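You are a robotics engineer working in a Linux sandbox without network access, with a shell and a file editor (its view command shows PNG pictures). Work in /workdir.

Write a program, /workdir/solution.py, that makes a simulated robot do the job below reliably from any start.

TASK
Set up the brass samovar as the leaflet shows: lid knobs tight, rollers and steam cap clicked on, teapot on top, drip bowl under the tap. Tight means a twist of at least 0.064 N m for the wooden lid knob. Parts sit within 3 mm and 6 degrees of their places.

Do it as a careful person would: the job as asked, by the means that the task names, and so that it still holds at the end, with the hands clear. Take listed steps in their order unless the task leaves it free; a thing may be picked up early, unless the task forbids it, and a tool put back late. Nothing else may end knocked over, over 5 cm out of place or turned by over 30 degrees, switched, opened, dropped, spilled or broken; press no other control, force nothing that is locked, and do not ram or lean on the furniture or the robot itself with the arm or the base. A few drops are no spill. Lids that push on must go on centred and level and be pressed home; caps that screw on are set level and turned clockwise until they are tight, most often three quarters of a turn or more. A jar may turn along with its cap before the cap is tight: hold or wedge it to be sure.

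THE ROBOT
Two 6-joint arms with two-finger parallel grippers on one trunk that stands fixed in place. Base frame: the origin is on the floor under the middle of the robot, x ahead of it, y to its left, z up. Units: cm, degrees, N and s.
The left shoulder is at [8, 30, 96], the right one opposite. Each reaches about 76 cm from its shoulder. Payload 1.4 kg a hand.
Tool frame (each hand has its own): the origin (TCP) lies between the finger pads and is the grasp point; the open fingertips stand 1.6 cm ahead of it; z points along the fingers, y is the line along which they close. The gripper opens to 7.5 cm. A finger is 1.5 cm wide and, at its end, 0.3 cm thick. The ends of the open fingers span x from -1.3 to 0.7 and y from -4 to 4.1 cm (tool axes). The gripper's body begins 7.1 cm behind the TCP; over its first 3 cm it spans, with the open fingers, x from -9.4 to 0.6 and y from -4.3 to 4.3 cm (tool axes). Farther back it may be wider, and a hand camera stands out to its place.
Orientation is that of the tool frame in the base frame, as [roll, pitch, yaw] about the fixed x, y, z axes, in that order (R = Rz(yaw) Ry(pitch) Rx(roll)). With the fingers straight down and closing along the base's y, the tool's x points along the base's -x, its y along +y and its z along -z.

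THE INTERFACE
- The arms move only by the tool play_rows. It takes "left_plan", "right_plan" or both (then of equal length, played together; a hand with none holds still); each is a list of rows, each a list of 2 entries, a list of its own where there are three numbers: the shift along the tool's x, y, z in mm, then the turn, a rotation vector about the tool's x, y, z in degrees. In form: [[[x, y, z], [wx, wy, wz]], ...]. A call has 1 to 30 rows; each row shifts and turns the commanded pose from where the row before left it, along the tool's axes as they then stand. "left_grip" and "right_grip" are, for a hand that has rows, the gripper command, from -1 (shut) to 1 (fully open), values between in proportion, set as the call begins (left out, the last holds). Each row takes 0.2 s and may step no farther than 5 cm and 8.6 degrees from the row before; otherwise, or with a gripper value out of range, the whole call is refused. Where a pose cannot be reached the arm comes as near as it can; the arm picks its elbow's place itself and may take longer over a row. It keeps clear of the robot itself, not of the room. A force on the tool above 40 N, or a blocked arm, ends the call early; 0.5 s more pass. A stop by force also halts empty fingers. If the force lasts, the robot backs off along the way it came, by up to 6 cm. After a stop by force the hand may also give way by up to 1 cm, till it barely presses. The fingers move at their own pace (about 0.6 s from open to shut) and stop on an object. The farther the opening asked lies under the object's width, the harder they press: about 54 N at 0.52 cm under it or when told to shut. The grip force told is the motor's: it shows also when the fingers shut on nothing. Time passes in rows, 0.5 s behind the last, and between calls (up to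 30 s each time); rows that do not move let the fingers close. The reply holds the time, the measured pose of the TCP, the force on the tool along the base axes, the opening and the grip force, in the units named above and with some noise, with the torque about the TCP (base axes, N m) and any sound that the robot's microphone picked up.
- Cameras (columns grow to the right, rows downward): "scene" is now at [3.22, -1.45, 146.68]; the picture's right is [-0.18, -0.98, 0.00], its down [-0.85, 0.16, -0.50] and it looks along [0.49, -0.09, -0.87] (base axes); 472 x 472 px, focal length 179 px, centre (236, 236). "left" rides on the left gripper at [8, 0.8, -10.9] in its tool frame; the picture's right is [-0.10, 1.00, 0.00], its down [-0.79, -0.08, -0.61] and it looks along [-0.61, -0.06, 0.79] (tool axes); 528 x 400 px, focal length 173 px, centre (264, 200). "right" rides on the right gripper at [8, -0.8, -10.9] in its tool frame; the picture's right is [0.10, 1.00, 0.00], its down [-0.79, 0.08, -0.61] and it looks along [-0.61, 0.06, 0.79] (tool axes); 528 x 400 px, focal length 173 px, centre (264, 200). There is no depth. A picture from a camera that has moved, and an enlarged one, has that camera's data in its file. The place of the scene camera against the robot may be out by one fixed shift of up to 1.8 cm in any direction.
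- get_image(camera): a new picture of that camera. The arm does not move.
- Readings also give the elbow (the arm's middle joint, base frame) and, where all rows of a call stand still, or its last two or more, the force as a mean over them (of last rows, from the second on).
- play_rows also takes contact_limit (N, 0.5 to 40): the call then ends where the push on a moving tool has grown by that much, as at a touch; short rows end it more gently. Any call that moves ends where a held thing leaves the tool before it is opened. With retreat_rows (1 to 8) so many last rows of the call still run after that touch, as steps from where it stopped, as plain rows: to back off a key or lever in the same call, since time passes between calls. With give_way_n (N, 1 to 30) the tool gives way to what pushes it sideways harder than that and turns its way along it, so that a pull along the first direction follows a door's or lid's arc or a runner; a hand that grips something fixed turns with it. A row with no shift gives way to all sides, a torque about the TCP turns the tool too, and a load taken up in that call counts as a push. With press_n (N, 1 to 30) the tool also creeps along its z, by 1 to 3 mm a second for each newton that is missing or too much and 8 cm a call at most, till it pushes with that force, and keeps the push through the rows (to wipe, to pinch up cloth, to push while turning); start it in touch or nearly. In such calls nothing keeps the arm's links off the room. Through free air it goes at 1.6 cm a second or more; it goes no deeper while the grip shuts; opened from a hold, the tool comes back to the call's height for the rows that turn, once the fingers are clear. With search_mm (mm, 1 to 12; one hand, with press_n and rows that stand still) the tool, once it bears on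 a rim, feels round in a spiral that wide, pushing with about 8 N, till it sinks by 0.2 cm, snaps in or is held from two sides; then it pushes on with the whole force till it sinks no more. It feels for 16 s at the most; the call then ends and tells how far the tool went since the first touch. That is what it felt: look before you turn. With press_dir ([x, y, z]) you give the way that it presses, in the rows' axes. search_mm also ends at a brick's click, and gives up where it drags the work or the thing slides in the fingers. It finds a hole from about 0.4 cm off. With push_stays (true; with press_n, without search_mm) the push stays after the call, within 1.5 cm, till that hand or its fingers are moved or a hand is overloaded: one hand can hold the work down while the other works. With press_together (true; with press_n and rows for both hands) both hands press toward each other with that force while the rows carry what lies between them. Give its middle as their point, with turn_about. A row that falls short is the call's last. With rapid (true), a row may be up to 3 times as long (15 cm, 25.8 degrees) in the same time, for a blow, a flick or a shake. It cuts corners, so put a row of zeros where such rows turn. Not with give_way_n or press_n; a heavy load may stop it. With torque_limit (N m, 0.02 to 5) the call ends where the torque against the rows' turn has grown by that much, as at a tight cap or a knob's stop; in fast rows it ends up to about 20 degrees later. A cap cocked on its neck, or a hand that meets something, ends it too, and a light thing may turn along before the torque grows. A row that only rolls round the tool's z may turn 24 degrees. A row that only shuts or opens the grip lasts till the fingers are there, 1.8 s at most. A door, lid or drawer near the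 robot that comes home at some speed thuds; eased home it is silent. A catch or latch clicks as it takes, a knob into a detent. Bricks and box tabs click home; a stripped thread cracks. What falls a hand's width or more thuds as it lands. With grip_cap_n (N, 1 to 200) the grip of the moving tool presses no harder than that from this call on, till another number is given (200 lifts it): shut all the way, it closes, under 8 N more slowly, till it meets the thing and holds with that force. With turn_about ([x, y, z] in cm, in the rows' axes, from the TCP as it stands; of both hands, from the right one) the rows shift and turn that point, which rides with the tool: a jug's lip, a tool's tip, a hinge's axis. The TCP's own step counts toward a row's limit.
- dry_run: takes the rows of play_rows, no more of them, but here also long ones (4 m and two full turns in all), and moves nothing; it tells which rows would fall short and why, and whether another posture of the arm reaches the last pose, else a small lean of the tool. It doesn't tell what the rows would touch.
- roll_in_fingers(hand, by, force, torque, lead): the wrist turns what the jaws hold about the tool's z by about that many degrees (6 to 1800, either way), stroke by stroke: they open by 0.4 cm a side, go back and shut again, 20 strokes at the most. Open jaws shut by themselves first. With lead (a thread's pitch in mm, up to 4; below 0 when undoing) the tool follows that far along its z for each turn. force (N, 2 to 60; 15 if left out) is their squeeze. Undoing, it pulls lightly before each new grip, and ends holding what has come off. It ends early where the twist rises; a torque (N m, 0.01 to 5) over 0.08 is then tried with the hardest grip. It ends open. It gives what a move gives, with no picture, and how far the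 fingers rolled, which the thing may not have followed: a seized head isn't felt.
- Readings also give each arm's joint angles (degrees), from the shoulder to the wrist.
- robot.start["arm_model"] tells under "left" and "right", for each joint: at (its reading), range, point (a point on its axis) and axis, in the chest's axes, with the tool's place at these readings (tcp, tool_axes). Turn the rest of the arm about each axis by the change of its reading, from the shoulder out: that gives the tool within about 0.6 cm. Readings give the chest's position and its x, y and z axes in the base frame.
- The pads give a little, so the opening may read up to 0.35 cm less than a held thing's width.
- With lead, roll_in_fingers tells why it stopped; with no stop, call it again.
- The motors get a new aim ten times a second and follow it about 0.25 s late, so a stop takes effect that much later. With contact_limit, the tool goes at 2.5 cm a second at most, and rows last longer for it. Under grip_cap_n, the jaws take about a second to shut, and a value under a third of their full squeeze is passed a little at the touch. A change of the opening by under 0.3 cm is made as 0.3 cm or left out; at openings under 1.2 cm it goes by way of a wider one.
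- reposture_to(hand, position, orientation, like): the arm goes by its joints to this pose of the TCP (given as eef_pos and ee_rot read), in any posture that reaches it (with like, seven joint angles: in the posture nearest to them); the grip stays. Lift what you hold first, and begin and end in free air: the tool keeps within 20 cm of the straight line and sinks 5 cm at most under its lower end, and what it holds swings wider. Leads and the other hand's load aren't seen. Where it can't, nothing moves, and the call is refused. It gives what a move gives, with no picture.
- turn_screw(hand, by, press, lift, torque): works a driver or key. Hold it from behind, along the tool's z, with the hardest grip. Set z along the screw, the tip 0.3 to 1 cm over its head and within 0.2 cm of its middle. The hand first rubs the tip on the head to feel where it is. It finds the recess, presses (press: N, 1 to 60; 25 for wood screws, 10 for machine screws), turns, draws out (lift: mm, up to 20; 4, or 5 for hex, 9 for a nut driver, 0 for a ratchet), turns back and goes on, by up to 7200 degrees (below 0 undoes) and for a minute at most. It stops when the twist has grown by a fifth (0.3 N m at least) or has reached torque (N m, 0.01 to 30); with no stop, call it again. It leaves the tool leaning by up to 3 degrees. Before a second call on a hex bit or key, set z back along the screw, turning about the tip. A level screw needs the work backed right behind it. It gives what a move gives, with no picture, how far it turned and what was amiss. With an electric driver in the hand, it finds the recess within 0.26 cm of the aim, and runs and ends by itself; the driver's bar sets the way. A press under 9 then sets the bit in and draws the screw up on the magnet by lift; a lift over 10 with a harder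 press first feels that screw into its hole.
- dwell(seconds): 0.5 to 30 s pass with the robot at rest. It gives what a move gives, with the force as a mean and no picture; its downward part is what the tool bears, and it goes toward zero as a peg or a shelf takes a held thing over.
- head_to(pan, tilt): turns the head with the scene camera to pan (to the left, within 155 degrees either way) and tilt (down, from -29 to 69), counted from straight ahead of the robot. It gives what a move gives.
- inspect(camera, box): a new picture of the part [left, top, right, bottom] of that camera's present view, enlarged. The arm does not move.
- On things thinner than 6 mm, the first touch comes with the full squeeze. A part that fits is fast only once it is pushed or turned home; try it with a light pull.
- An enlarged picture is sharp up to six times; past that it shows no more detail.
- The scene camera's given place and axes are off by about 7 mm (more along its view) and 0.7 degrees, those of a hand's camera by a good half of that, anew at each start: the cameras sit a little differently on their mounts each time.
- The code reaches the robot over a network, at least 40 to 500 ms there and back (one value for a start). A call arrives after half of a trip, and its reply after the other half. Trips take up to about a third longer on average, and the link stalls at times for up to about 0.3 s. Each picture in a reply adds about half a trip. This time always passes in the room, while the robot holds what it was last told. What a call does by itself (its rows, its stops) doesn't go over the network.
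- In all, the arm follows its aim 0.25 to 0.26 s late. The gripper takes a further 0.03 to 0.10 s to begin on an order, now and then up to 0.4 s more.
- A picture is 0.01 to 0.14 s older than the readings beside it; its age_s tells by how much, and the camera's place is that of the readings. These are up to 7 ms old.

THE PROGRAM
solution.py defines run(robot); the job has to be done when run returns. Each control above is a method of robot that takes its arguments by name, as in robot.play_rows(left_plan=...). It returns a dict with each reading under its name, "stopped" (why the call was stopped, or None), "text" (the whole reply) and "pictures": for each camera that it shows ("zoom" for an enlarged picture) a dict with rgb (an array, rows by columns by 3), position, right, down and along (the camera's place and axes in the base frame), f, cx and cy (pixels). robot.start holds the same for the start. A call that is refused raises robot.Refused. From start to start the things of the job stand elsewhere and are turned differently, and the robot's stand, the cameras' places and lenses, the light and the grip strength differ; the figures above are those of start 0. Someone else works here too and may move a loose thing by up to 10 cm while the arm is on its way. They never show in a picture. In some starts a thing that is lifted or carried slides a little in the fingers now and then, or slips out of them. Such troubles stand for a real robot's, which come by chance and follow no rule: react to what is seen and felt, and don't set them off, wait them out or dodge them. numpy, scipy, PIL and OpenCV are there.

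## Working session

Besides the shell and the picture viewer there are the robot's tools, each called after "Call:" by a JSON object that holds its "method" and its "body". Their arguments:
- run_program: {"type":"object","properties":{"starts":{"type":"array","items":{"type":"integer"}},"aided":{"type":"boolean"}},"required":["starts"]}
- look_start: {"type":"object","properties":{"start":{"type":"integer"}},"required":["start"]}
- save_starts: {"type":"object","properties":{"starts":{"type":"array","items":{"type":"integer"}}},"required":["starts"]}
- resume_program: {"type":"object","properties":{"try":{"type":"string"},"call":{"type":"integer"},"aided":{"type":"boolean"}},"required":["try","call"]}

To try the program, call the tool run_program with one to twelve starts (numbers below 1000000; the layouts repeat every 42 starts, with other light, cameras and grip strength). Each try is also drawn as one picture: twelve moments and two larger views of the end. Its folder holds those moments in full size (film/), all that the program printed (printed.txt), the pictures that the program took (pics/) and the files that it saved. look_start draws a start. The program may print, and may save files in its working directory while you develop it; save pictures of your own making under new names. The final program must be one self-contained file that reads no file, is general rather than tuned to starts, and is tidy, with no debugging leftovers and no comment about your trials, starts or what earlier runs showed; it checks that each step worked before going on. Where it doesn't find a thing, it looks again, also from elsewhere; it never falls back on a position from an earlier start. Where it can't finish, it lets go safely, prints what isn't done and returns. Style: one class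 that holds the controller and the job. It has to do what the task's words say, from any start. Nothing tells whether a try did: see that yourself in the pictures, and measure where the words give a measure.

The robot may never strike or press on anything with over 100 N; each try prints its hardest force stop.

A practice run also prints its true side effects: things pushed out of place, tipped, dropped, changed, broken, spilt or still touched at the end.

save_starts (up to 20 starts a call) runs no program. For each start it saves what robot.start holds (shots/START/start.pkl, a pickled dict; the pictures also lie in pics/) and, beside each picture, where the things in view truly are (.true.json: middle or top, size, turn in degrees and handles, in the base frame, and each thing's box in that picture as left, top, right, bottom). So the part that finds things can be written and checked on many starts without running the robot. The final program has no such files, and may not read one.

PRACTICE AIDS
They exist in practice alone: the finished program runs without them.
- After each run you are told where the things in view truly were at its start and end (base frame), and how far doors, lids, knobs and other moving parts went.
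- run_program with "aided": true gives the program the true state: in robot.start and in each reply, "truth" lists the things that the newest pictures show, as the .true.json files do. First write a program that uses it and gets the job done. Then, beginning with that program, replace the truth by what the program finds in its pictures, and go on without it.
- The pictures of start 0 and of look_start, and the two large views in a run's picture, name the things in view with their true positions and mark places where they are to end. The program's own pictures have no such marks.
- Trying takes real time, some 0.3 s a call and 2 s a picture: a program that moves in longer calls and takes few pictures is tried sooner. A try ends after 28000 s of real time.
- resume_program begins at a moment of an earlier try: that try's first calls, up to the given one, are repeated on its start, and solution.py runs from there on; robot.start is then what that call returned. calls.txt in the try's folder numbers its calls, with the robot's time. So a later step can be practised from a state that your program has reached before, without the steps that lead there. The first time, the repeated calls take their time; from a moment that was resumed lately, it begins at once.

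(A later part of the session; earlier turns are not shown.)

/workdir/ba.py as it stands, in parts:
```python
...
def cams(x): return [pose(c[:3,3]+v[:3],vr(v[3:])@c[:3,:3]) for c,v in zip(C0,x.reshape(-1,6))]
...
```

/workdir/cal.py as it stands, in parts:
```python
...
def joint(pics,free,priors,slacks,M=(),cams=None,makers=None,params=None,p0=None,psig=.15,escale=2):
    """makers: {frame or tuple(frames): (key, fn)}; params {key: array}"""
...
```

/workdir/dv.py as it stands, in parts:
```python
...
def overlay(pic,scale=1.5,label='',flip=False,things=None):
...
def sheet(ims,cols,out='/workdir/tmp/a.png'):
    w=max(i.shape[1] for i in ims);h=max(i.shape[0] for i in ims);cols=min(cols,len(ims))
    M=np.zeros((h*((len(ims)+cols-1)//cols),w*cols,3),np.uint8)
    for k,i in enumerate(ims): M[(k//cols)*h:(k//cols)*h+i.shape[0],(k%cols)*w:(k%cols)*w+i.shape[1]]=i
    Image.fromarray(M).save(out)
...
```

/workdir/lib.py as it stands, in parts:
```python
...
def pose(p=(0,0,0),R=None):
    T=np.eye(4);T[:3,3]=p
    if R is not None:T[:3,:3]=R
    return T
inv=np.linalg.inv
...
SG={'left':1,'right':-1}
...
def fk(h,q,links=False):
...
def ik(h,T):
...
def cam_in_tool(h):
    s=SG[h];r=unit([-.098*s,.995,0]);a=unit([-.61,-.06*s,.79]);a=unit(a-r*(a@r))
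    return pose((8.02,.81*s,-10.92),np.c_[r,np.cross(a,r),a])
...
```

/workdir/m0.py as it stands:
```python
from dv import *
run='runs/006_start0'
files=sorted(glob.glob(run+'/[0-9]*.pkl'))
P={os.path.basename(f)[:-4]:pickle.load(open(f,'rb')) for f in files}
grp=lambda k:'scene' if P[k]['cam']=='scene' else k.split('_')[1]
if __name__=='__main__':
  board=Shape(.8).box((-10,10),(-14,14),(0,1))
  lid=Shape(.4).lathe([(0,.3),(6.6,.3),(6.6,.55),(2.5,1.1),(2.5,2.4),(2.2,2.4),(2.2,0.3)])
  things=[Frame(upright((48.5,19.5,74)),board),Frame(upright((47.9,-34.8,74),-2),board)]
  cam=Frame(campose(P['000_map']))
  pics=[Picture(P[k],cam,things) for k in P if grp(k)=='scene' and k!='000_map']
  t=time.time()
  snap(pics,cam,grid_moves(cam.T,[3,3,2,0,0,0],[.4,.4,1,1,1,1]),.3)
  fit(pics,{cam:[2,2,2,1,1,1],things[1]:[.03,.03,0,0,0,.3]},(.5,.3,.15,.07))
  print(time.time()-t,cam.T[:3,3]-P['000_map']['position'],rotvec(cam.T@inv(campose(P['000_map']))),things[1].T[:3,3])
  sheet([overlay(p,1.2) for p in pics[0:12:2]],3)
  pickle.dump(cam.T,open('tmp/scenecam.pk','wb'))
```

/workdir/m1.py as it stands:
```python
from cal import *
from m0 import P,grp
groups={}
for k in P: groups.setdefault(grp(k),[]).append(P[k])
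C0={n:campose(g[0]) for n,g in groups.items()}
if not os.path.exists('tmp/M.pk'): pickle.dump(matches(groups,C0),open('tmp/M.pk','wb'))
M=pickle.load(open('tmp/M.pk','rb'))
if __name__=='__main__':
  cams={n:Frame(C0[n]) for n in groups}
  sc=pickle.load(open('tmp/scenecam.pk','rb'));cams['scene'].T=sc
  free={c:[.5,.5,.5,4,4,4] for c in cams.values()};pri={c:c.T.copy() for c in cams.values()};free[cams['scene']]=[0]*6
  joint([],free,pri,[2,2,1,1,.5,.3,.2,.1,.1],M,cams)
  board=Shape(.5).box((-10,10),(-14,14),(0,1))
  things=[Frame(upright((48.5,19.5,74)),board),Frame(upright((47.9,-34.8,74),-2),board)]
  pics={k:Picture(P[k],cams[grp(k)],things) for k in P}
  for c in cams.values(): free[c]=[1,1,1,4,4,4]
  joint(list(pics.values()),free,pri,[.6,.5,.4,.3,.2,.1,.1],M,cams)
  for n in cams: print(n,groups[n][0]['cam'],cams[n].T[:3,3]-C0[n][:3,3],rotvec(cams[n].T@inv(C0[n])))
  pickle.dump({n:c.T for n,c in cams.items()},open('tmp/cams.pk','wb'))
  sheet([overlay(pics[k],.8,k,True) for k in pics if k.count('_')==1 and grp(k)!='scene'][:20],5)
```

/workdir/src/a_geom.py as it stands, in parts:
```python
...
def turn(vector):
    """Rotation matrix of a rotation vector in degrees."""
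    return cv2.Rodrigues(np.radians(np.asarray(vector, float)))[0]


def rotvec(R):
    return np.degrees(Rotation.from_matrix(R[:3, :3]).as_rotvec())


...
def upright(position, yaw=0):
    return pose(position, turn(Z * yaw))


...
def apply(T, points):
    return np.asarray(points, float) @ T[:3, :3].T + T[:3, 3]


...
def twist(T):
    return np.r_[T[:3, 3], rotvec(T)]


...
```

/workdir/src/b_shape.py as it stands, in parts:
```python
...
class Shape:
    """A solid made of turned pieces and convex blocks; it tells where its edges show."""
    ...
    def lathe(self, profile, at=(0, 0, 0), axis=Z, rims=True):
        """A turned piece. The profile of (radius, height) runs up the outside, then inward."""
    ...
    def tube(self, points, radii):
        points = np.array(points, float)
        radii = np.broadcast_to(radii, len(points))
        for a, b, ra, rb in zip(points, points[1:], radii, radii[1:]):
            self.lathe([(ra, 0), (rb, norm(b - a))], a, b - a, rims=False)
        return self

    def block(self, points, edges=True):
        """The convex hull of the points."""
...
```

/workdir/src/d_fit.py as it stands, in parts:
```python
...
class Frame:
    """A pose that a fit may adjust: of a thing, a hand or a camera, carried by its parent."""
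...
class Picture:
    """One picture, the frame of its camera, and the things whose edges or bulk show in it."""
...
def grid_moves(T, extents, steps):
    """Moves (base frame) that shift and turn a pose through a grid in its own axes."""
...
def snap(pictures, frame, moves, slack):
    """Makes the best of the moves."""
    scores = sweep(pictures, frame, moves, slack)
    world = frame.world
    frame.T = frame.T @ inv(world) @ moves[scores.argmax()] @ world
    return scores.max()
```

View /workdir/tmp/a.png

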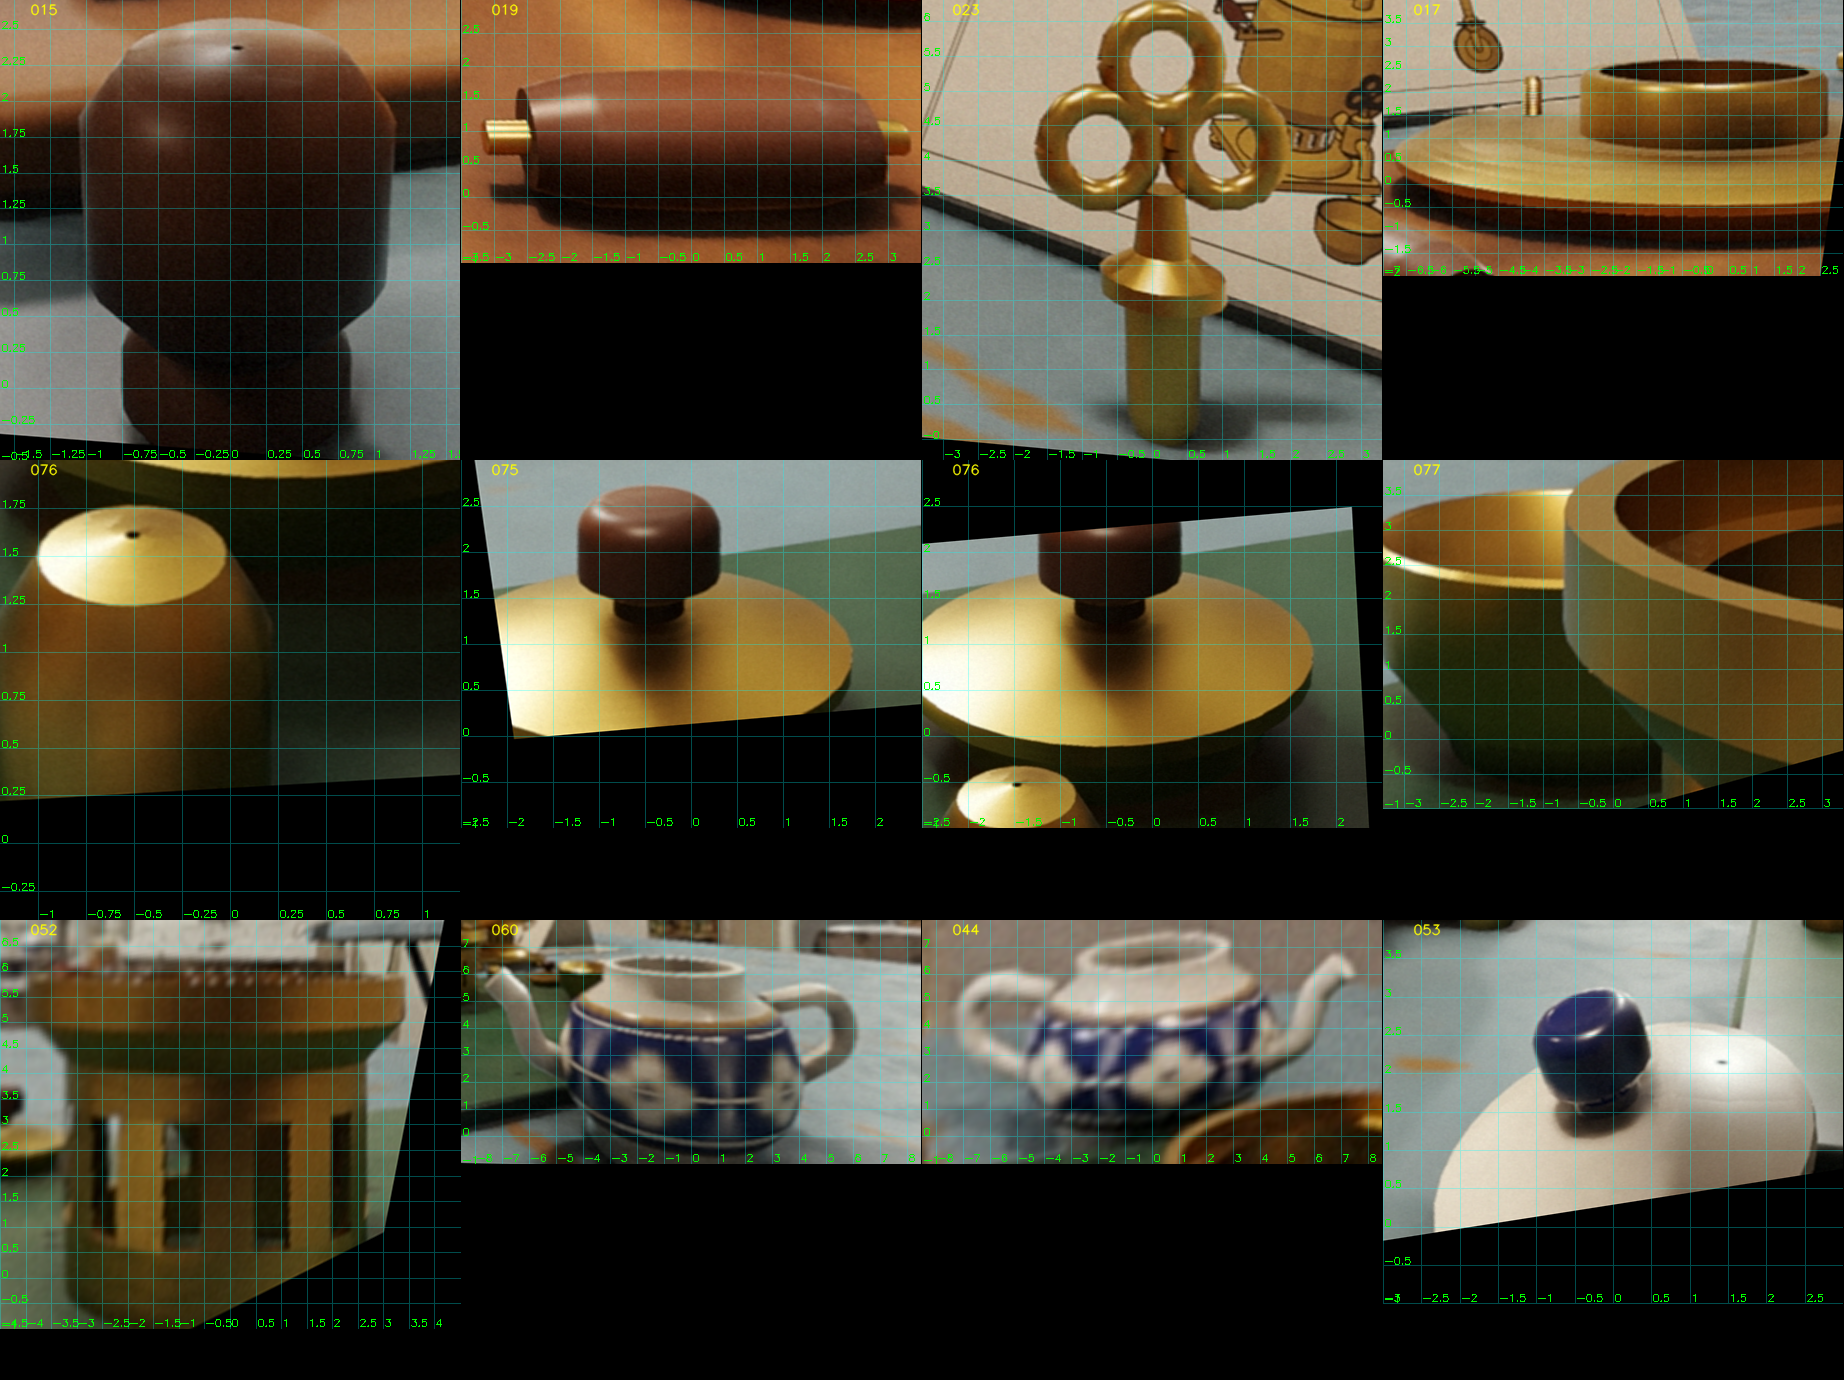

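```bash
cd /workdir && cat > shapes0.py <<'EOF'
from cal import *
def prof(p): return np.array(p).reshape(-1,2)
def sam(p):
    s=Shape(.43)
    b=p[0]
    s.box((-b,b),(-b,b),(p[1],p[2]))
    s.lathe([(p[3],p[2]),(p[3],p[4]),(p[5],p[6]),(p[5],p[7]),(p[8],p[9]),(p[10],p[11]),(p[12],p[13]),(p[14],p[15]),(p[16],p[17]),(p[18],p[19]),(p[20],p[21]-.1),(p[20],p[21]),(p[22],p[21]),(p[22],9),(p[23],9),(p[23],p[24]-.15),(p[25],p[24]),(p[26],p[24]),(p[26],9)])
    for sx in (-1,1):
        for sy in (-1,1):
            xs=(sx*p[27],sx*p[28]);s.box(xs,(sy*5.6,sy*p[29]),(p[30],p[31]))
            s.box(xs,(sy*p[32],sy*p[29]),(p[31],p[35]));s.box(xs,(sy*p[33],sy*p[34]),(p[31],p[35]))
    s.lathe([(0,p[36]),(p[37],p[36]),(p[38],p[39]),(p[38],p[40]),(p[41],p[40]),(p[41],7.4)],(p[42],0,0))
    s.tube([(-6,0,p[43]),(-9.2,0,p[43])],p[44])
    s.tube([(-10.8,0,p[43]),(p[45],0,p[43]),(p[46],0,p[47]),(p[48],0,p[49])],p[50])
    return s
p_sam=[5.5,1.3,1.9, 4.6,2.3, 2.8,3.4,5.2, 3.0,5.7, 5.3,6.9, 6.45,8.8, 6.6,12, 6.5,15.3, 6.15,16.8, 6.35,17.2,5.8, 2.05,20.6,1.95,1.75, 2.7,3.1,10.1,14.1,14.7,9.7,8.7,9.1,15.35, 6.8,.75,1.0,7.1,9.7,.6,-10,8.15,.6,-12,-12.65,7.6,-13,6.1,.45]
def knob(p): return Shape(.093).lathe([(.2,0),(p[0],0),(p[0],p[1]),(p[2],p[3]),(p[4],p[5]),(p[6],p[7]),(p[8],p[9]),(0,p[10])])
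p_knob=[.8,.4,.62,.65,1.03,1.05,1.08,1.8,.72,2.28,2.4]
def roller(p): return Shape(.17).lathe([(0,-p[0]),(p[1],-p[0]),(p[1],-p[2]),(p[3],-p[2]),(p[4],-p[5]),(p[4],p[5]),(p[3],p[2]),(p[1],p[2]),(p[1],p[0]),(0,p[0])],axis=X)
p_roller=[3.15,.22,2.6,.68,.85,1.5]
def key(p):
    s=Shape(.17).lathe([(0,0),(p[0],0),(p[1],p[2]),(p[3],p[4]),(p[5],p[4]),(p[5],p[6]),(p[7],p[8]),(p[9],p[10]),(0,p[10])])
    a=np.arange(13)*np.pi/6
    for y,z in((-p[11],p[12]),(p[11],p[12]),(0,p[13])): s.tube(np.c_[0*a,y+p[14]*np.cos(a),z+p[14]*np.sin(a)],p[15])
    return s
p_key=[.35,.5,.25,.52,2.0,.82,2.25,.38,2.55,.3,3.3,.93,4.0,5.12,.68,.2]
def lid(p):
    s=Shape(.31).lathe([(5.4,0),(p[0],0),(p[0],p[1]),(p[2],p[1]),(p[2],p[3]),(4.5,p[4]),(p[5],p[6]),(p[5],p[7]),(p[8],p[9]),(p[10],p[9]),(p[10],p[11]),(5.4,p[11])]);s.spacing=.13
    for y in(-1,1): s.lathe([(p[12],p[4]),(p[12],p[13]-.1),(p[12]-.07,p[13]),(0,p[13])],(0,y*p[14],0))
    return s.lathe([(p[15],p[4]),(p[15],p[16]-.12),(p[15]-.08,p[16]),(0,p[16])],(-p[17],0,0))
p_lid=[5.7,.4,6.6,.6,1.05,2.6,1.3,2.25,2.48,2.4,2.2,.6,.2,2.1,4.5,.33,1.8,4.6]
def steam(p): return Shape(.083).lathe([(.35,0),(p[0],0),(p[0],p[1]),(p[2],p[3]),(0,p[4])])
p_steam=[.74,1.05,.5,1.42,1.5]
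def cap(p): return Shape(.13).lathe([(0,0),(p[0],0),(p[0],p[1]),(p[2],p[1]),(p[2],p[3]),(p[4],p[5]),(p[6],p[7]),(p[6],p[8]),(p[9],p[8]+.03),(p[9],p[10]),(p[11],p[12]),(0,p[13])])
p_flue=[1.7,.6,2.25,.85,1.3,1.2,.38,1.4,1.65,.75,2.2,.52,2.45,2.5]
p_tlid=[1.9,.6,2.6,.8,1.5,1.3,.4,1.5,1.8,.72,2.5,.5,2.75,2.8]
def crown(p): return Shape(.27).lathe([(p[0],0),(p[1],0),(p[1],p[2]),(p[3],p[4]),(p[3],p[5]),(p[6],p[5]),(p[6],p[7]),(p[0],p[7]),(p[0],0)])
p_crown=[2.7,2.95,4.5,3.6,5.2,6,3.25,5.4]
def bowl(p): return Shape(.23).lathe([(0,0),(p[0],0),(p[0],p[1]),(p[2],p[3]),(p[4],p[5]),(p[6],p[5]),(p[2]-.2,p[3]),(p[0]-.2,p[1]+.1),(0,p[1]+.1)])
p_bowl=[1.7,.4,2.7,1.9,2.9,3,2.72]
def pot(p):
    s=Shape(.27).lathe([(0,0),(p[0],0),(p[0],p[1]),(p[2],p[3]),(p[4],p[5]),(p[6],p[7]),(p[8],p[9]),(p[10],p[11]),(p[12],p[13]),(p[14],p[13]),(p[14],6.2),(3.8,3),(0,.5)])
    s.tube([(0,-y,z) for y,z in prof(p[15:27])],p[27])
    return s.tube([(0,y,z) for y,z in prof(p[28:36])],p[36:40])
p_pot=[2.8,.4,3.9,1.5,4.3,3,3.8,4.8,2.4,6.1,2.55,6.6,2.6,7,2.1, 3.2,5.3,5.2,5.6,6.5,5.2,7,4.2,6.2,2.9,4.2,2.2,.45, 4,2.2,5.6,3.2,6.4,4.9,7.6,6.4,.75,.6,.5,.42]
def board(p):
    c=p[0];pts=[(sx*(p[1]-k),sy*(p[2]-k),z) for sx in(-1,1) for sy in(-1,1) for k,z in((0,0),(0,p[3]-c),(c,p[3]))]
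    return Shape(.61).block(pts)
def flat(p): return Shape(.61).box((-p[0],p[0]),(-p[1],p[1]),(p[3],p[2]))
MK=dict(sam=sam,knob=knob,roller=roller,key=key,lid=lid,steam=steam,flue=cap,tlid=cap,crown=crown,bowl=bowl,pot=pot,wood=flat,green=flat)
P0=dict(sam=p_sam,knob=p_knob,roller=p_roller,key=p_key,lid=p_lid,steam=p_steam,flue=p_flue,tlid=p_tlid,crown=p_crown,bowl=p_bowl,pot=p_pot,wood=[10,14,1,0],green=[10,14,1,0])
P0={k:np.array(v,float) for k,v in P0.items()}
def gripper_screen(): return Shape(1).block([(x,y,z) for x,y,z in [(.7,-.6,1.9),(.7,.6,1.9),(-1.4,-.6,1.9),(-1.4,.6,1.9),(1,-2.8,-6),(1,2.8,-6),(-9,-2.8,-6),(-9,2.8,-6)]],False).box((-9.6,1.2),(-5,5),(-10,-5.5),False).box((-8,-1),(-3.3,3.3),(-20,-9),False)
EOF
cat > m4.py <<'EOF'
from shapes0 import *
from m1 import P,grp,M,C0,groups
import lib
C=pickle.load(open('tmp/cams.pk','rb'));cams={n:Frame(C[n]) for n in C}
cams['v5'].T=pose(C0['v5'][:3,3]+[-.2,-.6,0],C['v5'][:3,:3]);cams['v14'].T=pose(C0['v14'][:3,3]+[-.3,.6,-.5],turn([-2.8,-2.8,.8])@C0['v14'][:3,:3])
par={k:v.copy() for k,v in P0.items()}
O=dict(sam=('sam',(56.43,-8,74),0),k1=('knob',(54.7,30.2,75),0),k2=('knob',(35.8,32,74),0),r1=('roller',(43.7,24.7,75.85),0),r2=('roller',(53.5,24.7,75.85),0),key=('key',(62.8,25.3,74),-55),
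 lid=('lid',(50,13.3,75),110),steam=('steam',(50,-23.1,75),0),flue=('flue',(53.5,-25.3,75),0),flue0=('flue',(53.9,-28.4,75),0),tlid=('tlid',(37.3,-19.5,74.55),0),crown=('crown',(42.7,-30,75),0),bowl=('bowl',(53.6,-36.2,75),0),
 pot=('pot',(46.4,-52.3,74),65),wood=('wood',(48.5,19.5,74),0),green=('green',(47.9,-34.8,74),-2))
F={n:Frame(upright(p,y),MK[k](par[k])) for n,(k,p,y) in O.items()}
pics={}
for k in P:
    g=grp(k);early=g in('scene','v0','v1','v2','v3','v4','v5','v6')
    th=[f for n,f in F.items() if n!=('flue' if early else 'flue0') and not(g in('v0','v1','v2','v3','v4','v5','v6') and n=='flue0')]
    scr=[] if g=='scene' else [Frame(inv(lib.cam_in_tool(P[k]['cam'])),gripper_screen(),cams[g])]
    pics[k]=Picture(P[k],cams[g],th,scr)
pl=list(pics.values());pri={f:f.T.copy() for f in list(F.values())+list(cams.values())}
fr={c:[1,1,1,2,2,2] for c in cams.values()}
for n,f in F.items(): fr[f]=[.04,.04,0.01,0,0,.4]
fr[F['sam']]=[.1,.04,0,0,0,.4];fr[F['pot']]=[.3,.3,0,0,0,.5];fr[F['tlid']]=[.3,.3,.3,20,20,0];fr[F['r1']]=fr[F['r2']]=[.04,.04,.03,0,0,.4]
mk={f:(O[n][0],MK[O[n][0]]) for n,f in F.items()}
if __name__=='__main__':
  ps=[p for k,p in pics.items() if grp(k)=='scene']
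  snap(ps,F['tlid'],grid_moves(F['tlid'].T,[.6,.6,.3,24,24,0],[.2,.2,.3,6,6,1]),.1)
  for n in cams:
    if n!='scene':
        ps=[p for k,p in pics.items() if grp(k)==n];snap(ps,cams[n],grid_moves(cams[n].T,[.8,.8,.8,0,0,0],[.1,.1,.2,1,1,1]),.08)
  pri[F['tlid']]=F['tlid'].T.copy()
  joint(pl,fr,pri,[.25,.2,.15],M,cams)
  ps={k:.15 for k in par};ps['wood']=ps['green']=.04
  sd=joint(pl,fr,pri,[.2,.15,.12,.1,.07,.05,.04],M,cams,mk,par,P0,ps)
  for k in par: print(k,par[k].round(2).tolist())
  for n in cams: print(n,cams[n].T[:3,3]-C0[n][:3,3],rotvec(cams[n].T@inv(C0[n])))
  for n in F: print(n,twist(inv(pri[F[n]])@F[n].T))
  pickle.dump((par,{n:c.T for n,c in cams.items()},{n:f.T for n,f in F.items()}),open('tmp/fit1.pk','wb'))
  sel=['015','019','023','021','038','048','042','081','076','067','070','057','061','063','053','080']
  sheet([overlay(p,.95,k,True) for s in sel for k,p in pics.items() if k.startswith(s)],4)
EOF
time python3 m4.py
```

```text
sam [5.42, 1.29, 1.91, 4.39, 2.58, 2.78, 3.24, 5.28, 2.95, 5.84, 5.22, 6.66, 6.55, 8.49, 6.76, 12.04, 6.58, 15.35, 6.12, 16.86, 6.53, 17.23, 5.92, 2.18, 20.66, 1.88, 1.81, 2.61, 3.05, 10.08, 14.11, 14.67, 9.73, 8.73, 9.08, 15.37, 6.86, 0.72, 1.08, 7.3, 9.64, 0.7, -9.82, 8.22, 0.62, -12.02, -12.4, 7.57, -12.87, 6.06, 0.47]
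knob [0.77, 0.29, 0.56, 0.5, 0.98, 0.85, 1.1, 1.83, 0.85, 2.27, 2.42]
roller [3.14, 0.11, 2.48, 0.72, 1.0, 1.5]
key [0.34, 0.48, 0.27, 0.45, 2.26, 0.86, 2.29, 0.36, 2.53, 0.25, 3.49, 0.91, 4.09, 5.3, 0.71, 0.21]
lid [5.64, 0.82, 6.61, 0.85, 1.61, 2.7, 1.3, 2.21, 2.59, 2.44, 2.27, 0.51, 0.24, 2.06, 4.61, 0.41, 1.87, 4.63]
steam [0.75, 1.0, 0.52, 1.39, 1.5]
flue [1.59, 0.84, 2.26, 0.87, 1.22, 1.12, 0.4, 1.47, 1.63, 0.78, 2.25, 0.69, 2.4, 2.67]
tlid [2.11, 0.74, 2.63, 0.76, 1.31, 1.32, 0.41, 1.46, 1.88, 0.71, 2.53, 0.5, 2.7, 2.8]
crown [2.75, 2.96, 4.46, 3.7, 5.21, 6.0, 3.33, 5.34]
bowl [1.7, 0.21, 2.67, 1.43, 2.9, 3.02, 2.71]
pot [2.65, 0.62, 3.9, 1.8, 4.33, 2.98, 3.7, 5.07, 2.24, 5.98, 2.52, 6.58, 2.56, 6.71, 2.2, 3.25, 5.09, 5.3, 5.61, 6.32, 5.48, 7.08, 4.02, 6.26, 3.13, 4.22, 2.16, 0.38, 3.86, 2.41, 5.43, 3.5, 6.07, 5.32, 7.32, 6.66, 0.52, 0.58, 0.57, 0.55]
wood [9.96, 13.98, 0.89, 0.09]
green [9.9, 13.92, 0.91, 0.07]
scene [-0.48  1.14 -1.34] [ 0.48 -0.64  0.59]
v0 [-0.04 -0.8   0.13] [-3.51  0.65  1.22]
v1 [-0.85 -0.35  0.13] [-2.36  2.14  2.15]
v2 [-0.55 -0.55  0.19] [-3.23  1.85  0.85]
v3 [ 0.61 -0.21  0.17] [-2.62 -0.23  1.65]
v4 [ 0.4  -0.61 -0.22] [-0.17 -0.25  3.44]
v5 [ 0.14 -0.4   0.14] [-2.59  0.6   0.39]
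v6 [ 0.41 -0.52 -0.01] [-1.25  0.3   2.81]
v7 [-0.4  -0.25  0.07] [-1.85  2.07  0.65]
v8 [-0.85 -0.27  0.08] [-1.38  2.85  1.28]
v9 [-0.27 -0.45 -0.14] [-1.5   1.66  2.1 ]
v10 [ 0.15 -0.75 -0.25] [-0.64 -0.38  3.37]
v11 [-0.06  0.52  0.36] [-0.77 -3.44 -1.34]
v12 [-0.01  0.25  0.63] [-1.87 -3.19 -1.57]
v13 [-0.15 -0.17 -0.21] [-3.63 -1.43  1.61]
v14 [-0.52 -0.09 -0.5 ] [-3.33 -1.73  0.22]
v15 [-0.12  0.19  0.32] [-2.33 -2.94 -1.39]
v16 [-0.52  0.33 -0.67] [-2.3  -3.35  0.76]
v17 [-0.14  0.29  0.26] [-1.34 -2.95 -1.07]
v18 [-0.16  0.66  0.39] [-1.73 -3.55 -0.91]
v19 [-0.31  0.76  0.32] [-0.15 -3.13 -1.31]
v20 [-0.54  0.9  -0.78] [-1.3  -3.96  0.5 ]
sam [-0.03 -0.01  0.    0.    0.   -0.08]
k1 [-0.01  0.04  0.01  0.    0.    0.  ]
k2 [-0.01  0.03  0.02 -0.   -0.    0.  ]
r1 [-0.   -0.02 -0.14 -0.   -0.   -0.06]
r2 [ 0.03 -0.03 -0.15  0.    0.   -0.37]
key [-0.    0.01  0.    0.    0.    0.01]
lid [ 0.   -0.01 -0.   -0.   -0.    0.08]
steam [ 0.03  0.02  0.   -0.    0.   -0.  ]
flue [ 0.05 -0.05  0.01 -0.   -0.    0.  ]
flue0 [-0.01 -0.01 -0.    0.   -0.    0.  ]
tlid [-0.03 -0.21  0.14 -2.35  0.58  0.  ]
crown [0.01 0.03 0.   0.   0.   0.  ]
bowl [ 0.01 -0.   -0.02 -0.   -0.    0.  ]
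pot [-0.11  0.33  0.   -0.   -0.    0.59]
wood [-0.03  0.01 -0.    0.   -0.    0.03]
green [-0.06 -0.01 -0.   -0.    0.    0.29]
real	0m57.783s
user	0m58.506s
sys	0m1.823s
```

View /workdir/tmp/a.png

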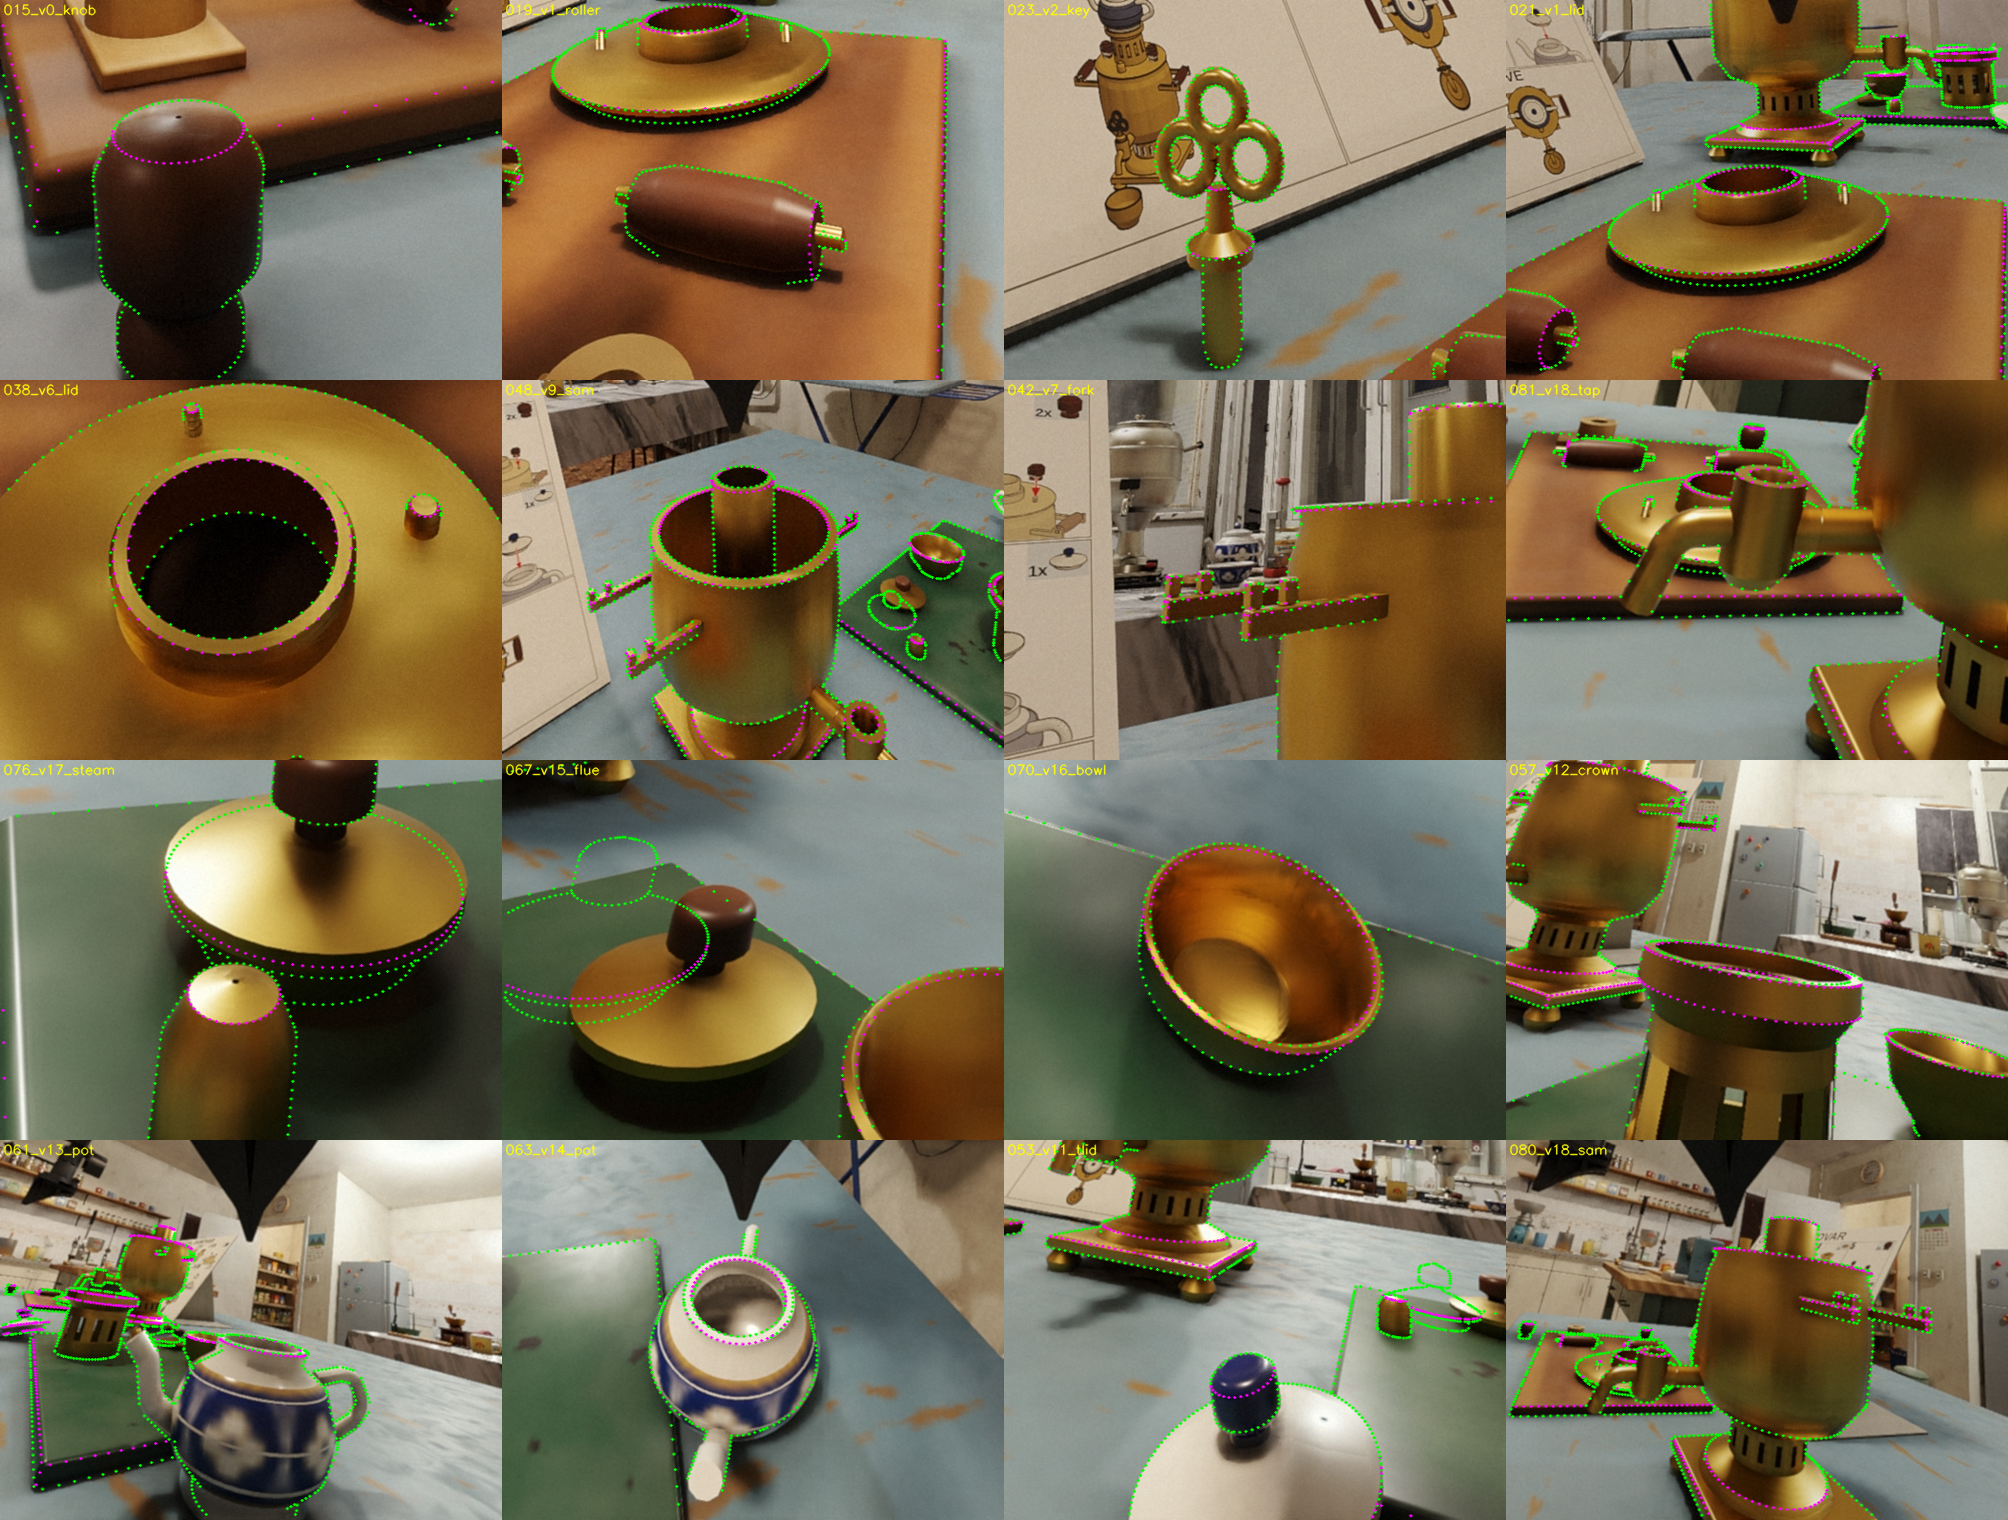

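```bash
cd /workdir
cat > m5.py <<'EOF'
from cal import *
from m1 import groups,C0
import lib
par,C,_=pickle.load(open('tmp/fit1.pk','rb'))
def torque(h,q):
    T,L=lib.fk(h,q,True);ms=[(apply(L[1],(0,0,13)),1.2),(apply(L[2],(12,0,5)),.9),(apply(L[3],(4,0,2)),.45),(apply(L[4],(3,0,0)),.4),(apply(L[5],(8,0,0)),.6)]
    s=lib.SG[h];ax=[-s*Z,L[1][:3,1],L[2][:3,1],L[3][:3,1],s*L[4][:3,2],-s*L[5][:3,0]]
    return np.array([sum(np.cross(p-L[j][:3,3],-Z*m*9.81)@ax[j] for k,(p,m) in enumerate(ms) if k+1>=j)/100 for j in range(6)]),ax,L
for h in('left','right'):
  for mode in ('off','off+flex','off+flex+lash'):
    rows,ys,ns=[],[],[]
    for n in C:
        if groups[n][0]['cam']!=h or n=='v20': continue
        q=lib.ik(h,C0[n]@inv(lib.cam_in_tool(h)));tq,ax,L=torque(h,q);c=C0[n][:3,3]
        J=np.array([np.r_[np.radians(np.cross(a,c-l[:3,3])),a] for a,l in zip(ax,L)]).T
        Mo=np.zeros((6,6));Mo[:3,:3]=Mo[3:,3:]=C0[n][:3,:3]
        A=[J*2,Mo*[.3,.3,.3,.4,.4,.4]]
        if 'flex' in mode:A.append(J*tq*[0,.3,.3,1,1,1])
        if 'lash' in mode:A.append(J*np.tanh(tq/.05)*.5)
        rows.append(np.hstack(A));ys.append(np.r_[C[n][:3,3]-c,rotvec(C[n]@inv(C0[n]))]);ns.append((n,tq))
    W=np.tile([10,10,10,5,5,5],len(ys));A=np.vstack(rows)*W[:,None];y=np.concatenate(ys)*W
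    x=np.linalg.solve(A.T@A+np.eye(A.shape[1]),A.T@y);r=((y-A@x)/W).reshape(-1,6)
    print(h,mode,'rms',np.sqrt((r**2).mean(0)),'off',x[:6]*2,'mount',x[6:12]*.35,'flex',x[12:18]*[0,.3,.3,1,1,1] if len(x)>12 else'',x[18:]*.5)
  for (n,tq),e in zip(ns,r):print('   ',n,e,tq)
EOF
python3 m5.py
```

```text
left off rms [0.1  0.1  0.07 0.28 0.25 0.14] off [-0.6   0.    0.16  0.38 -0.93  2.75] mount [-0.2   0.23  0.44 -0.37  0.17  0.08] flex  []
left off+flex rms [0.08 0.09 0.06 0.25 0.09 0.11] off [-0.62 -0.09 -0.41  0.21 -1.01  2.73] mount [-0.2   0.19  0.49 -0.47  0.2   0.12] flex [ 0.    0.    0.11  0.49  0.58 -0.  ] []
left off+flex+lash rms [0.07 0.1  0.06 0.25 0.08 0.1 ] off [-0.62 -0.08 -0.38  0.22 -1.    2.73] mount [-0.2   0.19  0.49 -0.46  0.2   0.11] flex [ 0.    0.    0.1   0.4   0.23 -0.  ] [ 0.   -0.01 -0.02  0.09  0.1  -0.  ]
    v0 [ 0.06  0.03 -0.02 -0.44 -0.08  0.02] [0.   3.53 2.98 1.27 0.15 0.  ]
    v1 [-0.02  0.16  0.   -0.13  0.01  0.14] [ 0.    6.81  4.24  0.41  0.48 -0.  ]
    v2 [ 0.02  0.02  0.06 -0.3   0.02  0.01] [0.   8.38 4.58 1.22 0.18 0.  ]
    v3 [ 0.2  -0.02  0.09 -0.32  0.08  0.03] [ 0.   10.63  5.43  1.12 -0.17  0.  ]
    v4 [ 0.07 -0.09 -0.02  0.23  0.04 -0.02] [ 0.   10.91  4.59 -0.09  0.01  0.  ]
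    v5 [-0.01  0.16 -0.02 -0.05 -0.07 -0.19] [ 0.    6.05  3.58  1.41 -0.07 -0.  ]
    v6 [ 0.   -0.08 -0.03  0.22 -0.02 -0.12] [ 0.    9.99  5.14  0.55 -0.1   0.  ]
    v7 [ 0.01  0.17  0.    0.16 -0.17  0.  ] [0.   5.87 5.26 1.45 0.02 0.  ]
    v8 [-0.08 -0.06  0.05  0.28 -0.05 -0.19] [0.   9.3  5.82 1.11 0.24 0.  ]
    v9 [-0.03 -0.01 -0.14  0.27 -0.11 -0.02] [0.   9.22 5.72 1.08 0.02 0.  ]
    v10 [-0.08 -0.05 -0.04 -0.08 -0.04 -0.08] [ 0.    5.96  4.69 -0.03  0.    0.  ]
right off rms [0.33 0.3  0.27 0.25 0.14 0.25] off [ 0.42 -1.5   1.96 -3.06  2.09 -0.71] mount [ 0.6  -0.23  0.05 -0.44 -0.06 -0.3 ] flex  []
right off+flex rms [0.25 0.32 0.14 0.27 0.24 0.22] off [ 0.43 -3.85  1.79 -2.96  2.08 -0.68] mount [ 0.63 -0.47  0.01 -0.6  -0.09 -0.33] flex [ 0.    0.25 -0.03  0.98  0.42  0.  ] []
right off+flex+lash rms [0.25 0.32 0.13 0.27 0.23 0.22] off [ 0.42 -3.89  1.58 -2.96  2.1  -0.68] mount [ 0.65 -0.52 -0.02 -0.56 -0.06 -0.31] flex [ 0.    0.28 -0.01  1.35  0.04 -0.  ] [ 0.   -0.24  0.1  -0.29  0.08 -0.  ]
    v11 [-0.03  0.2   0.09 -0.32  0.14 -0.08] [ 0.    4.47  2.99  1.39 -0.04  0.  ]
    v12 [-0.02 -0.09  0.2   0.2   0.23  0.13] [ 0.    4.1   2.57  1.33  0.1  -0.  ]
    v13 [-0.17 -0.01  0.06  0.03 -0.27  0.34] [ 0.   10.03  4.18 -0.29  0.52  0.  ]
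    v14 [-0.51 -0.52 -0.16  0.24 -0.23 -0.41] [0.   9.92 5.15 0.51 0.02 0.  ]
    v15 [ 0.12 -0.11  0.09 -0.04 -0.32 -0.29] [ 0.    7.92  4.69  1.1   0.25 -0.  ]
    v16 [-0.32 -0.01 -0.24 -0.03 -0.19 -0.22] [ 0.   10.54  4.98  0.31  0.02  0.  ]
    v17 [-0.28  0.01  0.    0.02 -0.3   0.01] [ 0.    7.03  4.3   1.19 -0.2  -0.  ]
    v18 [ 0.12  0.56  0.11 -0.33  0.2   0.07] [ 0.    6.55  4.97  0.95  0.34 -0.  ]
    v19 [-0.24  0.55  0.07 -0.6   0.05 -0.  ] [ 0.    5.    5.18  1.28 -0.15  0.  ]
```

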